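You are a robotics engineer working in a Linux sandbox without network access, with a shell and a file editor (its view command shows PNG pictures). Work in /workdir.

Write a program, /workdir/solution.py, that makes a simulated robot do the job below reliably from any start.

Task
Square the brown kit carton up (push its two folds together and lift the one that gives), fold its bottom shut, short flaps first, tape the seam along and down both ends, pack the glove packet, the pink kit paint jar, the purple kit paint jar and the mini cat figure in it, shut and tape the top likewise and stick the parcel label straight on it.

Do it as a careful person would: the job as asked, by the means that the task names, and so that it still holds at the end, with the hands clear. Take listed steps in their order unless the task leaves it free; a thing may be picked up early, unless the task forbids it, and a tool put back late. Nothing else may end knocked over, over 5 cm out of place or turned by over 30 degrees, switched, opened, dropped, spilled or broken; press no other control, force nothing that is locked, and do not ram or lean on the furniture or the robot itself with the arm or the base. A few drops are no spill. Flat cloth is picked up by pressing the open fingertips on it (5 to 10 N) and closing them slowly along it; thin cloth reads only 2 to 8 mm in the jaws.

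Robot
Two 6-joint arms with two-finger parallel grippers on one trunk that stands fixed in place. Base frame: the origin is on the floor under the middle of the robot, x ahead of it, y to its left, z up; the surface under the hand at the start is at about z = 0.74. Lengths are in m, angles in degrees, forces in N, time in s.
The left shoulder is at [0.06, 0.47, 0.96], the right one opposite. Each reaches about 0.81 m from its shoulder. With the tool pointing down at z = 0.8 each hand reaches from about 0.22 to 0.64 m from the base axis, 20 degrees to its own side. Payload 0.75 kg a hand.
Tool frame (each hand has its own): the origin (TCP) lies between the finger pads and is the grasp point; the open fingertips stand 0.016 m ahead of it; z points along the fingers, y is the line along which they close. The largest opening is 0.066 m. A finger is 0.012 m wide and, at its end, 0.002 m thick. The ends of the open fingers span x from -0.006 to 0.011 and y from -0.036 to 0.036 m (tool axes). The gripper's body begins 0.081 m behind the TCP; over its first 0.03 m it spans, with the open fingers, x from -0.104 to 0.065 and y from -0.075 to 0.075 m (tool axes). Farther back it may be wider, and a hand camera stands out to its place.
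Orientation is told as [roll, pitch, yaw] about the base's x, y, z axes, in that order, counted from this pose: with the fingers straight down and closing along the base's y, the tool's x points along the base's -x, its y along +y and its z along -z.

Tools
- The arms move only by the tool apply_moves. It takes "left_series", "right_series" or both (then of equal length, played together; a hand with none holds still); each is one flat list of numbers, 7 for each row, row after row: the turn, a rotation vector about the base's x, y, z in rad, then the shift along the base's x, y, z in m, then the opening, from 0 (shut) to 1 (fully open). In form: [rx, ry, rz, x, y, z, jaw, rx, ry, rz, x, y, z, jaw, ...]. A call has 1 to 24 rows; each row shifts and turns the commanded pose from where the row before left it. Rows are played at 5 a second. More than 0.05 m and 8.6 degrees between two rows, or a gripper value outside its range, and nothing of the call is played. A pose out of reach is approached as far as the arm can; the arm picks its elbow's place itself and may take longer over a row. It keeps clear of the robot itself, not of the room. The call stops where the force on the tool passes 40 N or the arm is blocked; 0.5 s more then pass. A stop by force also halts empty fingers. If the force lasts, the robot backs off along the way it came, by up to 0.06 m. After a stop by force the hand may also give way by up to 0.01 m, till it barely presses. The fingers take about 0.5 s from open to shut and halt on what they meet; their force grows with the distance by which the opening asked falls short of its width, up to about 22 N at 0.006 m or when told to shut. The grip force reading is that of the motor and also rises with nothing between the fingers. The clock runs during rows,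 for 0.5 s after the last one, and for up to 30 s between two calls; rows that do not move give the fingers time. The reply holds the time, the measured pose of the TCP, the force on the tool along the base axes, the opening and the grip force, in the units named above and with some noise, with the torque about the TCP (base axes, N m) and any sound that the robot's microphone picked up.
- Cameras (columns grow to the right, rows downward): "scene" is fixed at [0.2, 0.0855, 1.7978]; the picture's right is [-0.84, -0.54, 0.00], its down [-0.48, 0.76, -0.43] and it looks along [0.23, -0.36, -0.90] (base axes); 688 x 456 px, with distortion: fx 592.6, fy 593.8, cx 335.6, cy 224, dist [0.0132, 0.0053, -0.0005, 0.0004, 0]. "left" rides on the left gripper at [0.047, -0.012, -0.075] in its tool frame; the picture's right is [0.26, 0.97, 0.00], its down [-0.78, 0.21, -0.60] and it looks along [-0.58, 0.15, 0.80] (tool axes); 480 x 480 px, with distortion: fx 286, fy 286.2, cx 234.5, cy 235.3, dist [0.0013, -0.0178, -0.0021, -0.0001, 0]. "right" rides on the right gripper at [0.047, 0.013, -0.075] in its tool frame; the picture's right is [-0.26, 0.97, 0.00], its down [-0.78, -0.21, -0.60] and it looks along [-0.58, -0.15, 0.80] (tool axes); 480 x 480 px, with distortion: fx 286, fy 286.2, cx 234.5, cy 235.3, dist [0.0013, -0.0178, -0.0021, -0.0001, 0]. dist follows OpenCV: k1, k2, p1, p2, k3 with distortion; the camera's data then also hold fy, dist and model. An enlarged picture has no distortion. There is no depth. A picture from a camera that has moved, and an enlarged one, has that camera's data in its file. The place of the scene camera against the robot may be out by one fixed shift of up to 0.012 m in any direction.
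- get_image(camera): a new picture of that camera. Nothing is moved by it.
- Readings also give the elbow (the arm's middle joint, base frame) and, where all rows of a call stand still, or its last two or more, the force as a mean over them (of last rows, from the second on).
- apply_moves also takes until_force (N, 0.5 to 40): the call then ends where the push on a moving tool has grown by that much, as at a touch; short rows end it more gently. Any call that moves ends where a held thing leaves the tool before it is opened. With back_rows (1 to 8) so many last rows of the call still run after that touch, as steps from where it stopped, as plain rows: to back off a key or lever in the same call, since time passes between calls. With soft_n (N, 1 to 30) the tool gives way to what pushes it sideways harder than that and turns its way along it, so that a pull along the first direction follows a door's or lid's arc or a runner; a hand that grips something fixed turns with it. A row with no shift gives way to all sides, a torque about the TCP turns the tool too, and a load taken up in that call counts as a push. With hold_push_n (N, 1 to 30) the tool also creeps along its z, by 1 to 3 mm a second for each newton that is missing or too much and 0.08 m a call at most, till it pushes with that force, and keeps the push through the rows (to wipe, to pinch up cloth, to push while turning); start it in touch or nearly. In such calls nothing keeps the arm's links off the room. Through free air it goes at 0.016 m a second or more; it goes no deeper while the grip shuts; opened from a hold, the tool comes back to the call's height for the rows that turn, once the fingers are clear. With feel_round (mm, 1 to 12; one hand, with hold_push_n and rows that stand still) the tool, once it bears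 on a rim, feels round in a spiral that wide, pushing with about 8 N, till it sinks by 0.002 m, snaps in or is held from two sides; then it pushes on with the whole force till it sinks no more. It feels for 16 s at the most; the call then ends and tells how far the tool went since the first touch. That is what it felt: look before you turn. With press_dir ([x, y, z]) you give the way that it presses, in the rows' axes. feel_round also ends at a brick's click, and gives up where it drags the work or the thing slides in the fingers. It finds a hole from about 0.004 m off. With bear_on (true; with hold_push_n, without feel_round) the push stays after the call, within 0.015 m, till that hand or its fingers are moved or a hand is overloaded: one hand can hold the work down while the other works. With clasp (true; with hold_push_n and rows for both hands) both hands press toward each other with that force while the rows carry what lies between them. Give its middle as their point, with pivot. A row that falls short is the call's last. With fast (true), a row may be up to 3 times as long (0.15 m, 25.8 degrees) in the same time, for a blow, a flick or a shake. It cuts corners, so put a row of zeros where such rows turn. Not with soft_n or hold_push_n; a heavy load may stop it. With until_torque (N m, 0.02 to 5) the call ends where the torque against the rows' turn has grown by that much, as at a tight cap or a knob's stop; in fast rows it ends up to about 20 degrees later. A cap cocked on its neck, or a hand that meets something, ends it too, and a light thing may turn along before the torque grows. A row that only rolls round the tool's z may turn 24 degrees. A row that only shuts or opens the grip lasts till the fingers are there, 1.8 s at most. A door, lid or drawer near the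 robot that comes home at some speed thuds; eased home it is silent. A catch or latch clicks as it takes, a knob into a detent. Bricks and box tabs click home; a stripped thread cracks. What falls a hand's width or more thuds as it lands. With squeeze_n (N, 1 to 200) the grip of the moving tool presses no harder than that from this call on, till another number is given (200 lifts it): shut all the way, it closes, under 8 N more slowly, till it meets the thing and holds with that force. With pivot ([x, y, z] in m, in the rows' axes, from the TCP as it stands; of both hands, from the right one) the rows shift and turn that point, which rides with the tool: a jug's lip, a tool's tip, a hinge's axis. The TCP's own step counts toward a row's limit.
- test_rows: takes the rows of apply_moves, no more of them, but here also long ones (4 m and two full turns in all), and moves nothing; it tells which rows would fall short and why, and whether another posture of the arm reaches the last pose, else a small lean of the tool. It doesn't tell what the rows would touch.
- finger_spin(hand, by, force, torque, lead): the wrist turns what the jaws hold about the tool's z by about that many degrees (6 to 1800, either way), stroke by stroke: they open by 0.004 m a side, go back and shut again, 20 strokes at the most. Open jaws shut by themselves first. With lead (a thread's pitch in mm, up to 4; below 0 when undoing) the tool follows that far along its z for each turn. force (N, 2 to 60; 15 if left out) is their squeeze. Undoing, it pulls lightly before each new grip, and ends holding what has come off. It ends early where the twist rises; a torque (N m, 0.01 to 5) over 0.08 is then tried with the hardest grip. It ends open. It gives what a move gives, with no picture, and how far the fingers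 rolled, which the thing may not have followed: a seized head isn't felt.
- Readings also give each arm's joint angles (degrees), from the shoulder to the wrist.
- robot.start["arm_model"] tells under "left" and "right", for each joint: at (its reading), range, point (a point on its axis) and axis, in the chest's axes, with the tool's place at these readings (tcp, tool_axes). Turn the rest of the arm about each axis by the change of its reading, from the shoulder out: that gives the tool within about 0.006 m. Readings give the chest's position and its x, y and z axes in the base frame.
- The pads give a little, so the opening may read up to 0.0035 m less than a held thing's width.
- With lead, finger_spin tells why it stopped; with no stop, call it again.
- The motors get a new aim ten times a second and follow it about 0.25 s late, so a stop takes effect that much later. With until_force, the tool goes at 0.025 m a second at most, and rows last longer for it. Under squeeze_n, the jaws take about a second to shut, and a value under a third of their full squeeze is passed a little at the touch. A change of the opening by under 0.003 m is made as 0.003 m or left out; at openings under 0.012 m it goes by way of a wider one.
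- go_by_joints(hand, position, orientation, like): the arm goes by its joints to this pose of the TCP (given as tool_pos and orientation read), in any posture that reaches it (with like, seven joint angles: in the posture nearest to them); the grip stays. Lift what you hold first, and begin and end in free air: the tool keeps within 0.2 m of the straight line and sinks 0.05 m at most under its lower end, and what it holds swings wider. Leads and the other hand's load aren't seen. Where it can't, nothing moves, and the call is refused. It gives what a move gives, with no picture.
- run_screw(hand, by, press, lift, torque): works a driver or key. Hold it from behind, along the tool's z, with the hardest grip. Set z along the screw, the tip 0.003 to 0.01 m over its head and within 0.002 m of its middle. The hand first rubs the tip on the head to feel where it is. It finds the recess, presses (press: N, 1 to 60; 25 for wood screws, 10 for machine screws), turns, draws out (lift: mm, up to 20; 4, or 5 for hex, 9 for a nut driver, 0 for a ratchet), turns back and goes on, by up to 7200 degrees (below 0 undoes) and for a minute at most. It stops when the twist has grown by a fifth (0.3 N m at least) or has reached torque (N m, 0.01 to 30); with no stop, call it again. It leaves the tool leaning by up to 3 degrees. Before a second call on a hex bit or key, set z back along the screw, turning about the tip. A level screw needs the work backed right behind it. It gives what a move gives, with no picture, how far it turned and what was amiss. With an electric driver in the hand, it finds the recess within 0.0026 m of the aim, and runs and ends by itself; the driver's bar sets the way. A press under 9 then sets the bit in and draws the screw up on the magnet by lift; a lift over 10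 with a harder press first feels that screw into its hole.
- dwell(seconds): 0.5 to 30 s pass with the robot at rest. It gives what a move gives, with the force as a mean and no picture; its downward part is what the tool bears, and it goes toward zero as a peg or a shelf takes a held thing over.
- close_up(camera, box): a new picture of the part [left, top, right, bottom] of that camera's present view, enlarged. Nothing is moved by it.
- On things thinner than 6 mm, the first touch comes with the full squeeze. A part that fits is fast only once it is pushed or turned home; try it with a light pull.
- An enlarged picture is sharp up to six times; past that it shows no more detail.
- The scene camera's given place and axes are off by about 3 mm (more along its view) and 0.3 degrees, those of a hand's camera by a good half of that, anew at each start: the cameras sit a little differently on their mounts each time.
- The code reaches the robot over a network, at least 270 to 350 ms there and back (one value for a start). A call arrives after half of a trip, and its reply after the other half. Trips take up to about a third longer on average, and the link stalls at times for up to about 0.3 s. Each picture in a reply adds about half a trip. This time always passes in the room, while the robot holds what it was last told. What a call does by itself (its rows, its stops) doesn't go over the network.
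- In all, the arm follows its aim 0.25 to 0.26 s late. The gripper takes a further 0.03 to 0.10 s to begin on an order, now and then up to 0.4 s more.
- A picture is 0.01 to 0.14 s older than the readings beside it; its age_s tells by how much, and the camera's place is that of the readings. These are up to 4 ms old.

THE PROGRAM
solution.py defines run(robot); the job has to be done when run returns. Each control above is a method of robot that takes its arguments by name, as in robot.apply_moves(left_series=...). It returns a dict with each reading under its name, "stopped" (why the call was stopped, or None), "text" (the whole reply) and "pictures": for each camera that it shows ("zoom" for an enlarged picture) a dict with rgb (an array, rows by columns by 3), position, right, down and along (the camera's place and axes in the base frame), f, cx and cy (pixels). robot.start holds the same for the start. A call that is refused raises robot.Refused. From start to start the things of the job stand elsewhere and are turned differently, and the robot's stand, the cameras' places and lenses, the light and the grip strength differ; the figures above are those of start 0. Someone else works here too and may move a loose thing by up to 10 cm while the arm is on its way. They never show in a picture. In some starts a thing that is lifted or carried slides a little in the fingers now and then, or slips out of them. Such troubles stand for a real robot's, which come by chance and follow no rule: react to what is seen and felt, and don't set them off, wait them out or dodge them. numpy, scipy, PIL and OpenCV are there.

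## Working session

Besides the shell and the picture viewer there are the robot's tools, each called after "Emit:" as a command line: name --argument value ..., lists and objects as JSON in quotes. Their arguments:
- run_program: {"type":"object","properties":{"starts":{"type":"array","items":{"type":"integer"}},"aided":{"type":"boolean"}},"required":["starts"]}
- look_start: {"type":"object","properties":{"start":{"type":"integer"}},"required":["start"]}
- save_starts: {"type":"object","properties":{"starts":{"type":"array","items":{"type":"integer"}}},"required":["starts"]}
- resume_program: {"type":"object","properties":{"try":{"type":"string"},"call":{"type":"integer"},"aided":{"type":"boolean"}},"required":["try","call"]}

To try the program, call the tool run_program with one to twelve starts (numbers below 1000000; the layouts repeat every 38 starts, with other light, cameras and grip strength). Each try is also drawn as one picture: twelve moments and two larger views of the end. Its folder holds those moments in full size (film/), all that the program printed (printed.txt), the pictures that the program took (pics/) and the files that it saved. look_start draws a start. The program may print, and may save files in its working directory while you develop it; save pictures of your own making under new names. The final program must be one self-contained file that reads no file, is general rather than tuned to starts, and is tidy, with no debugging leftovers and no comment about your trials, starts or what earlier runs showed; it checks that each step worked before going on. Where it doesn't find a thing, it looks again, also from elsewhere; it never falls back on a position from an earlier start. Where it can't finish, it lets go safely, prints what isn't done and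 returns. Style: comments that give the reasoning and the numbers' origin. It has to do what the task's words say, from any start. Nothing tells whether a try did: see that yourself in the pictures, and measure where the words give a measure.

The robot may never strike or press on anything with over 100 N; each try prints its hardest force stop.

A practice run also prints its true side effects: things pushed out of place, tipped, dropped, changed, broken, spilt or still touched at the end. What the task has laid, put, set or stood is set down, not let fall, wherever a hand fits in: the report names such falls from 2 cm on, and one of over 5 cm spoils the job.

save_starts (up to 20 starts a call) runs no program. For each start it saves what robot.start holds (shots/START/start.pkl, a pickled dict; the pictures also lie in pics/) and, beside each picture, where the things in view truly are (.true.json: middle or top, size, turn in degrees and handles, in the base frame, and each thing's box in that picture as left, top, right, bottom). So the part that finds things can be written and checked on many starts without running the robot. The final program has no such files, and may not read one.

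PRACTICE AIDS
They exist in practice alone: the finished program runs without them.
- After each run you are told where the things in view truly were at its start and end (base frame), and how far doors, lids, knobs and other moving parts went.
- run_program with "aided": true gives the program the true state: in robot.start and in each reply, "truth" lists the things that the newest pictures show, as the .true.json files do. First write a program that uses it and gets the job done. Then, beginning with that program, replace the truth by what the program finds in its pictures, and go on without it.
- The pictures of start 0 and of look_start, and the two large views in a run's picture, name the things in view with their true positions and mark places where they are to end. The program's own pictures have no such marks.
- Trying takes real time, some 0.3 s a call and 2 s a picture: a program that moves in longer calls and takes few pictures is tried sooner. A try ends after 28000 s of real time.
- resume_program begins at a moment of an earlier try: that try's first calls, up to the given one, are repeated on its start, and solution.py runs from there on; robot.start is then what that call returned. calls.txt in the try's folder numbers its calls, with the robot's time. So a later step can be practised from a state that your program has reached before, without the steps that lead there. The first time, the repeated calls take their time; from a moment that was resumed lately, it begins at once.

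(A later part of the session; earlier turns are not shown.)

View /workdir/v/a.png

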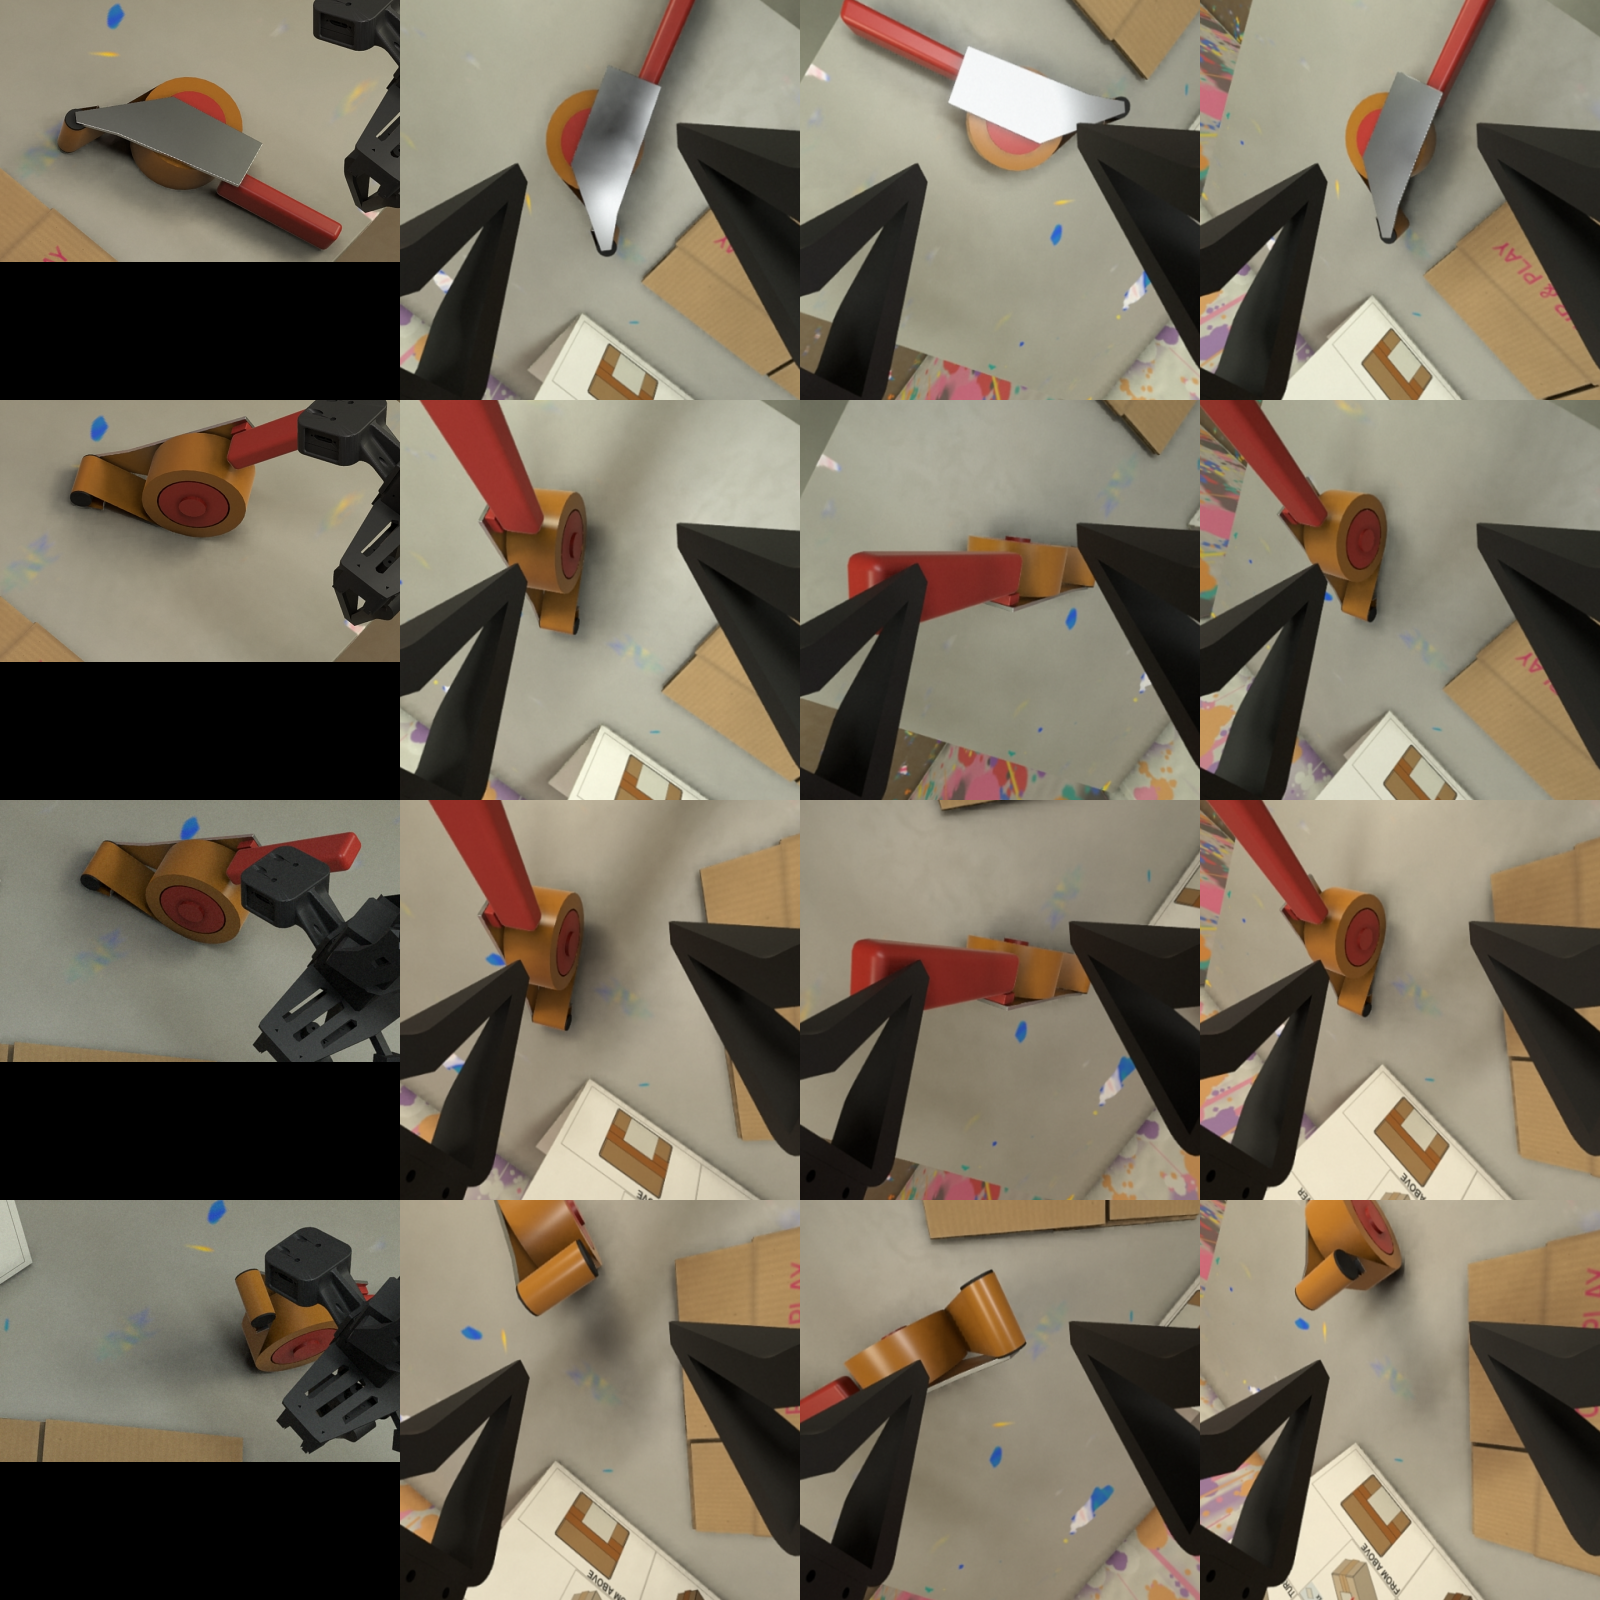

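```bash
cd /workdir && ls && wc -l src/*.py
```

```text
dev
exp
old
pics
runs
shots
solution.py
src
src_old
start0
v
   279 src/a_geom.py
   298 src/b_motion.py
   285 src/c_vision.py
    88 src/d_carton.py
   322 src/e_eyes.py
   130 src/f_sight.py
   239 src/g_fold.py
   186 src/h_pack.py
   286 src/i_tape.py
   251 src/j_open.py
   286 src/k_job.py
   180 src/x_dev.py
  2830 total
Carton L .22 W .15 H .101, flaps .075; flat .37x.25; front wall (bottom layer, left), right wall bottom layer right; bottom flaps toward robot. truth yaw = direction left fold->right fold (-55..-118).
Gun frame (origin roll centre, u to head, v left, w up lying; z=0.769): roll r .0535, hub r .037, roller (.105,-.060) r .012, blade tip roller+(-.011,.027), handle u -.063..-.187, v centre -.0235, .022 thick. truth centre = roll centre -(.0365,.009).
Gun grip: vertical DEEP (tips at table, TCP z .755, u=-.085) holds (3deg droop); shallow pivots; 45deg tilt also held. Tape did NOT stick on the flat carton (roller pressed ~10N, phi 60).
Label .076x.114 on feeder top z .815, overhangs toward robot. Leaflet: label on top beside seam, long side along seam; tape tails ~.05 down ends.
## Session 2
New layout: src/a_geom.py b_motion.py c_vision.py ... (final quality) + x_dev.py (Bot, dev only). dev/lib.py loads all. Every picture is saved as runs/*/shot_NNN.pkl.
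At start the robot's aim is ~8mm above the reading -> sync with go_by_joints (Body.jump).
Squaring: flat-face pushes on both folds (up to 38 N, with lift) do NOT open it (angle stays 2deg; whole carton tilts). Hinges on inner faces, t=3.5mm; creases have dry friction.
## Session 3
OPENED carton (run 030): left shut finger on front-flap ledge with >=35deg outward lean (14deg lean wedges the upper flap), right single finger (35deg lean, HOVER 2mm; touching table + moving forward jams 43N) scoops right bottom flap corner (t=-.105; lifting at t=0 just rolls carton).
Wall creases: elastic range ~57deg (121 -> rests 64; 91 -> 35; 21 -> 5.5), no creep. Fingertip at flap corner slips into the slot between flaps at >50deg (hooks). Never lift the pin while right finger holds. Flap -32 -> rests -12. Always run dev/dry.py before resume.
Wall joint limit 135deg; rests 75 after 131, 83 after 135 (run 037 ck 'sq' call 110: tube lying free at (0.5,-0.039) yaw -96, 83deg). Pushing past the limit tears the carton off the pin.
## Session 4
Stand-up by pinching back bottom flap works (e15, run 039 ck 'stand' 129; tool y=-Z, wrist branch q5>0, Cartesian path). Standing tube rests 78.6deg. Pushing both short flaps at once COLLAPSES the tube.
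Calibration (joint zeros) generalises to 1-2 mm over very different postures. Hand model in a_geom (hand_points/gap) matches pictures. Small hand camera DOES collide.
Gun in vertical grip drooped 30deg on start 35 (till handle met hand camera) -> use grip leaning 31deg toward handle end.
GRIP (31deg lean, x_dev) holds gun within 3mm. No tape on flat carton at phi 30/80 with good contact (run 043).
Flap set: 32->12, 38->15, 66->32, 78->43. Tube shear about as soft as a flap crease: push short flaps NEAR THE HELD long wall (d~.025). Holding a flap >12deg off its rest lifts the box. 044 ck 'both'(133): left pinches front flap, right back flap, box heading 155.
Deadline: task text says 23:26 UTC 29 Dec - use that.
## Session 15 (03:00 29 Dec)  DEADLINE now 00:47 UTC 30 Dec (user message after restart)
batch 113 (44 min): 1 5 16 28 COMPLETE. 3/17/30 feeder push short (arm yields 35 mm), 10 edge-on flap misfit, 27 first flap sheared tube, 29 packet clipped feeder & stood on end, 34 label laying reach, 13 jar moved to (.684,-.026) out of reach. Slip starts: 0 28 30 36. A slipped thing not picked up again is reported "let fall".
## Session 19 (08:30 29 Dec) batch 121 aided: 31 32 34 35 37 14 15 30 6 + 3
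- batch 121 (8/12): 31 pick reach; 32,41 find_box in seal_top; 30 cat to floor
- fixed: believes thresholds, can_follow in pick, cat parking (narrow grip, deeper, edge margin), lateral tape search. batch 122 aided: 31 30 14 114 116 119 123 127 136 142 147 150
- batch 122: 10/12 (31 cat narrow grip loop; 30 label 7 deg + gun out of reach) -> fixed: BENT_LABEL, misses/rank, GUN_HOLDS. dev/final.py builds the tidy solution.py. batch 123: UNAIDED tidy 220-231
- batch 123 unaided 8/12: 220 feeder not seen; 225 cat cannot be put in; 226 gun upside down; 229 final find_box (physically done); 228 cat lies in carton
```

```bash
cd /workdir && cat src/i_tape.py
```

```text
# ---------------------------------------------------------------- taping
# The gun's frame lies in the middle of its roll: x points to its head, and z is up as it lies
# on the table. Its measures are from close-ups. The fingers lean by 45 degrees, so that a
# longer part of their pads bears on the handle and the gun doesn't droop. The hand's camera is
# toward the roll: that way the wrist can turn the gun from one end of the carton to the other.

ROLLER, ROLLER_RADIUS, HANDLE = vec(0.105, -0.06, 0), 0.012, 0.022
GUN_HOLD = tool((-0.083, -0.0245, -0.01), X - Z, -Y)
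GUN_HOLDS = [GUN_HOLD] + [turned(GUN_HOLD, Y, steeper) for steeper in (25, 45, 60)]
GUN_POINTS = np.vstack([ring + z * Z for z in (-0.029, 0, 0.029) for ring in (0.054 * RING, ROLLER + 0.012 * RING[::3])]
                       + [np.linspace((-0.06, y, z), (-0.187, y, z), 10) for y in (-0.035, -0.012) for z in (-0.015, 0.015)]
                       + [np.linspace((0.04, -0.01, z), (0.094, -0.033, z), 5) for z in (-0.029, 0.029)])
# The faces that the tape runs over: where the roller's axle is at the end's upper edge or the
# seam's middle, the way along the face, and its outward normal.
END = -(LENGTH / 2 + BOARD + ROLLER_RADIUS) * X, Z, -X
SEAM = (BOARD + ROLLER_RADIUS) * Z, X, Z
# The loose tape between the roll and the roller, 48 mm wide, and the table on either side of it.
LOOSE_TAPE = [('orange', weight, np.vstack([np.linspace((0.07, -0.003, z), (0.11, -0.048, z), 15) for z in np.r_[zs, -zs]]))
              for weight, zs in ((1, np.arange(0.001, 0.024, 0.002)), (-1, np.arange(0.025, 0.04, 0.002)))]
UPRIGHT_GUN = 80  # at this slope the fingers are right over the roller
GUN_END, GUN_LENGTH = vec(-0.163, -0.0235, 0), 0.28  # a spot near the handle's end, and how far the head is from there


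class Taper(Packer):
    gun_home = None  # where the gun has to go back to, while it is away from there

    def gun_grip(self, place, holds=GUN_HOLDS):
        """The gun's pose once it is gripped there, and the first of these holds that is reached.
        The wrist has its stop where the gun points straight away from the shoulder. Such a gun is
        gripped a few degrees askew, and the jaws turn it."""
        def reached(grip):
            track = [self.right.joints_for(shifted(grip[0] @ grip[1], rise * Z), 0.005) for rise in (0.08, -0.005)]
            return all(q is not None and abs(q[3]) < 172 for q in track) and abs(track[0][3] - track[1][3]) < 90

        places = [turned(place, Z, turn, at(place, GUN_HOLD[:3, 3])) for turn in sorted(range(-12, 13), key=abs)]
        return next(filter(reached, ((place, hold) for hold in holds for place in places)), (place, holds[0]))

    def tip_gun(self):
        """A gun that stands on edge is pushed at the top of its roll, till it tips onto its plate."""
        place = self.places[GUN]
        top, out = place[:3, 3] + 0.034 * Z, place[:3, 2]
        outward = unit((top - SHOULDER['right']) * vec(1, 1, 0))

        def path(lean, turn):
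            return [fingers(top + off * out + rise * Z, outward * sin(lean) - Z * cos(lean), rot(Z, turn) @ out)
                    for off, rise in ((0.055, 0.08), (0.055, 0), (-0.035, 0), (-0.035, 0.06))]

        above, *push = path(*self.best('right', path, product((0, 15, 30), (0, 180, 90, 270)), self.around([GUN])))
        self.travel('right', above, self.around(), 0)
        self.settle('right')
        self.move({'right': push}, speed=0.05)
        self.places[GUN] = standing(*(top - 0.08 * out)[:2], TABLE + LOOKS[GUN][0], heading(place[:3, 0]))
        self.find_again(GUN)

    def turn_gun_over(self, goal):
        """A gun that lies upside down is lifted by the end of its handle, in a light grip that lets it
        swing down. It is then laid down on its other face, in an arc about its head."""
        def on_end(frame, lean, ahead=0.0, rise=0.0):
            return tool(at(frame, GUN_END + ahead * X) + rise * Z, frame[:3, 0] * sin(lean) - Z * cos(lean), frame[:3, 1])

        def lifting(lean, turn):
            place = turned(self.places[GUN], Z, turn, at(self.places[GUN], GUN_END))
            return [on_end(place, lean, rise=rise) for rise in (GUN_LENGTH + 0.03, 0.07, 0)]

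        top, above, grip = lifting(*self.best('right', lifting, product((0, 15, -15, 30, -30), (0, 10, -10)), self.around([GUN]), 0.05))
        self.travel('right', above, self.around(), 0.05)
        self.settle('right')
        if self.descend('right', grip):
            self.grip('right', 0, rest=3, squeeze_n=12)
        if abs(self.right.width - HANDLE) < 0.004 and self.move({'right': top}, speed=0.08) and self.right.width > 0.015:
            del self.places[GUN]
            self.right.load = np.vstack([0.06 * RING[::3] + depth * Z for depth in (0.12, 0.2, GUN_LENGTH)])
            with suppress(Trouble):
                self.travel('right', on_end(goal, 0, 0.1, GUN_LENGTH + 0.03), self.around())
                arc = [on_end(goal, min(45, 15 + slope), GUN_LENGTH * (1 - cos(slope)), GUN_LENGTH * sin(slope)) for slope in range(90, -1, -10)]
                self.move({'right': [shifted(arc[0], 0.03 * Z)] + arc}, speed=0.06, turn=20)
            self.right.load, self.places[GUN] = np.zeros((0, 3)), goal
        self.grip('right', 0.05, rest=2)
        self.back_off('right', by=0.07)
        self.find_again(GUN)

    def lift_gun(self):
        """Tries to take the gun where it is seen to lie. Gives its pose and the hold if that worked."""
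        self.travel('right', shifted(np.matmul(*self.gun_grip(self.places[GUN])), 0.07 * Z), self.around([GUN]), 0.05)
        self.settle('right')
        if self.check_place('right', GUN) is None:
            return None
        place, hold = self.gun_grip(self.places[GUN])
        T = place @ hold
        q = self.right.joints_for(T, 0.005)
        if q is None or abs(q[3] - self.right.aim[3]) > 90:  # the wrist has to go round the other way
            return None
        self.move({'right': shifted(T, 0.05 * Z)})
        self.settle('right')
        if self.descend('right', T):
            self.grip('right', 0.028, rest=1)
            self.grip('right', 0, rest=3, squeeze_n=200)
            if self.shift('right', 0.08 * Z) and abs(self.right.width - HANDLE) < 0.004:
                del self.places[GUN]
                self.hold, self.right.load = turned(hold, Y, -3), at(inv(hold), GUN_POINTS)
                return place, hold
            if self.right.width > 0.015:
                self.move({'right': T}, speed=0.05)
        self.grip('right', 0.05, rest=2)
        self.move({'right': shifted(T, 0.08 * Z)})
        return None

    def take_gun(self):
        """A gun that has come to lie with its handle far out is only reached with steeper fingers.
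        It is then put back in its place first, and taken from there."""
        home = self.places[GUN] if self.gun_home is None else self.gun_home
        if GUN not in self.places:  # it has slipped out of the fingers
            self.places[GUN] = self.gun_lost
            self.find_again(GUN)
        for _ in range(8):
            if self.places[GUN][2, 2] < -0.5:
                self.turn_gun_over(standing(0.47, -0.56, home[2, 3], -5))  # within easy reach, beside its place
            elif toppled(self.places[GUN]):
                self.tip_gun()
            place, hold = not toppled(self.places[GUN]) and self.lift_gun() or (None, None)
            if hold is GUN_HOLD:
                self.gun_home = place if self.gun_home is None else self.gun_home
                return
            if hold is not None:
                self.gun_home = self.gun_grip(home, [hold])[0]
                self.return_gun()
        raise Trouble('the tape gun cannot be picked up')

    def sight_gun(self):
        """The gun droops in the jaws by 1 to 6 degrees as it is lifted, and each degree takes its
        roller 3 mm aside. Held at the far end, it mostly shows that to the scene camera."""
        view = self.look_down(at(self.right.tcp @ inv(self.hold), ROLLER), 0.12)
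        holds = [turned(GUN_HOLD, Y, droop) for droop in np.arange(-20, 10, 0.25)]
        scores = [likeness([view], LOOSE_TAPE, self.right.tcp @ inv(hold))[0] for hold in holds]
        if max(scores) > 0.5:
            self.hold = holds[np.argmax(scores)]
            self.right.load = at(inv(self.hold), GUN_POINTS)

    def check_gun(self):
        if self.right.width < 0.015:
            self.right.load = np.zeros((0, 3))
            place = self.right.tcp @ inv(self.hold)
            self.gun_lost = standing(*place[:2, 3], self.gun_home[2, 3], heading(place[:3, 0]))
            raise Trouble('the tape gun has slipped out of the fingers')

    def return_gun(self):
        T = self.gun_home @ self.hold
        self.travel('right', shifted(T, 0.07 * Z), self.around())
        self.check_gun()
        self.settle('right')
        self.move({'right': shifted(T, 0.012 * Z)}, speed=0.05)
        self.lower(['right'], 3, 0.012)
        self.grip('right', 0.05, rest=2)
        self.right.load = np.zeros((0, 3))
        self.places[GUN], self.gun_home = self.gun_home, None
        self.shift('right', 0.07 * Z)

    def move_gun(self, place):
        self.gun_home = self.gun_grip(place, [GUN_HOLD])[0]
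        self.insist(lambda: (self.take_gun(), self.return_gun()), lambda: self.gun_home is None, 'the tape gun cannot be moved')

    def withdraw(self):
        if len(self.right.load) and self.gun_home is not None:
            self.move({'right': shifted(self.right.tcp, 0.06 * Z)}, speed=0.06)
            self.let_go('left')
            self.go_home('left')
            self.return_gun()
        super().withdraw()

    def hold_seam(self):
        """Presses both long flaps shut near their near end, with one finger on each."""
        box, axes = self.box, self.box.frame[:3, :3]

        def tips(angle):
            return box.on_flap('left', angle, 0.058, -0.06), box.on_flap('right', angle, 0.058, 0.06)

        def place(lean, sign, angle, rise=0.0):
            return fingers(np.mean(tips(angle), 0) + rise * Z, -axes @ (Z + X * tan(lean)), sign * axes @ Y)

        way = self.best('left', lambda *way: [place(*way, 50, 0.03), place(*way, 90)],
                        product((30, 40, 46), (1, -1)), self.around(SIDES), 0.05)
        self.travel('left', place(*way, 50, 0.03), self.around(), 0.064)
        self.settle('left')
        for angle, rise in ((53, 0), (65, 0), (78, 0), (90, 0), (90, -0.015)):
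            self.move({'left': place(*way, angle, rise)}, speed=0.05, jaws={'left': norm(np.subtract(*tips(angle))) - 0.002})
        box.flaps.update(left=90, right=90)

    def gun_on(self, face, along, slope, off=0.0):
        """The tool's pose with the roller that far along a face and off it; slope is the angle by
        which the handle rises from the direction of the near end."""
        origin, way, out = face
        handle = X * cos(slope) + Z * sin(slope)
        R = np.column_stack([-handle, np.cross(handle, Y), Y])
        return self.box.frame @ pose(origin + way * along + out * off - R @ ROLLER, R) @ self.hold

    def roll(self, face, along, slope, off):
        """Goes there, makes up for the lag along the face and gives the sounds that were heard."""
        T = self.gun_on(face, along, slope, off)
        # Pressed down, the gun leans aside by a third as much, unseen by the motors.
        T = shifted(T, self.box.frame[:3, 1] * (self.aside + (face is SEAM) * min(off, 0) / 3))
        self.move({'right': shifted(T, self.extra)}, speed=0.06)
        self.check_gun()
        self.short = at(T @ inv(self.hold), ROLLER) - at(self.right.tcp @ inv(self.hold), ROLLER)
        out = self.box.frame[:3, :3] @ face[2]
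        self.extra = self.extra + 0.6 * (self.short - out * (out @ self.short) * (off < 0.01))
        self.extra *= min(1, 0.015 / max(norm(self.extra), 1e-9))
        sounds, self.heard = self.heard, []
        return sounds

    def tape_up(self, slope):
        """Tapes up the end, which takes three rips, and round its edge. The gun yields downward
        under the push, by about as much as it is pressed, so the stroke may have to go on high.
        The tape only takes within 14 mm of the middle, so further tries lie to either side."""
        for press, self.aside in ((0.018, -0.002), (0.022, -0.011), (0.022, 0.007), (0.027, -0.006)):
            rips = 0
            self.roll(END, -0.052, slope, 0.015)
            for along in np.arange(-0.052, press + 0.01, 0.007):
                for sound in self.roll(END, along, slope, -press):
                    rips = rips + 1 if sound == 'rip' else 0
                if rips >= 3:
                    self.roll(END, along + 0.02, slope, -press)
                    self.roll(END, along + 0.048, slope, -0.008)
                    return
            self.roll(END, 0.045, slope, 0.02)
        raise Trouble('the tape does not stick to the end of the carton')

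    def tape_seam(self, start, end):
        """Rolls along with the hand held 10 mm off its aim, which is 5 to 15 N. Where the tape snaps
        or stays silent, it goes back and presses harder; such a patch has a snap of its own."""
        for patch, bearing in enumerate((0.01, 0.012, 0.014)):
            good, press = start, bearing - 0.002
            for along in np.r_[start, np.linspace(start, end, int((end - start) / 0.009) + 2)]:
                sounds = self.roll(SEAM, along, UPRIGHT_GUN, -press)
                press = np.clip(press + 0.7 * (bearing + self.short[2]), bearing - 0.005, bearing + 0.006)
                if along > good + 0.04 or 'snap' in sounds and not (patch and along < start + 0.01):
                    break
                good = along if sounds else good
            else:
                return
            start = max(good - 0.035, -0.108)
            self.shift('right', 0.028 * Z)
            self.roll(SEAM, start, UPRIGHT_GUN, 0.012)
        raise Trouble('the tape does not stick to the seam')

    def tape(self):
        """Lays one strip up the far end and along the seam. Its way is checked by ear: it rips once
        for each 2 cm that stick, and snaps where it starts anew after a gap."""
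        def room(slope):
            path = [self.gun_on(END, along, slope) for along in (0.02, -0.055)]
            return self.rate('right', [path], self.things(), self.right.width, [self.homes['left']], 0.012)[0]

        # The flatter the gun points at the wall, the less the push turns it in the jaws.
        slope, self.extra = max((142, 135, 128, 121), key=room), np.zeros(3)
        self.travel('right', self.gun_on(END, -0.052, slope, 0.025), self.around())
        self.check_gun()
        self.settle('right')
        self.sight_gun()
        self.hold_seam()
        self.heard = []
        self.tape_up(slope)
        self.roll(SEAM, -0.1, 110, 0.025)
        self.roll(SEAM, -0.099, UPRIGHT_GUN, 0.012)
        self.tape_seam(-0.099, -0.01)
        # The tape and the roller now hold the flaps, and the left hand can give up the seam.
        self.back_off('left', by=0.05)
        self.go_home('left')
        self.tape_seam(-0.01, 0.1)
        self.shift('right', 0.045 * Z)  # the blade cuts the tape as the gun leaves

    def seam_taped(self):
        """A seam that has sprung open fits the picture better with its flaps ajar, by 0.35 or more; a shut
        one by 0.17 at the most. On the tape the board looks lighter or redder than beside it."""
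        def band(*ys):
            points = [[(x, sign * y, BOARD) for x in np.linspace(-0.1, 0.08, 90)] for y in ys for sign in (1, -1)]
            colours, seen = self.overview.look_up(self.overview.colours, at(self.box.frame, np.array(points)))
            return (colours @ (1, 2, 0)).reshape(4, 9, 10).mean((0, 2)), seen.reshape(4, 9, 10).min((0, 2)) > 0.5

        sight, ajar = self.sight(self.overview), copy(self.box)
        ajar.flaps = dict(ajar.flaps, left=53, right=53)
        ajar = sight.fit([ajar], {})
        if sight.score(ajar) > sight.score(self.box) + 0.26:
            self.box = ajar
        (on, seen), (beside, seen_too) = band(0.013, 0.017), band(0.032, 0.036)
        return min(self.box.flaps[name] for name in LONG) > 75 and ((on - beside)[seen & seen_too] < 0.03).sum() <= 1
```

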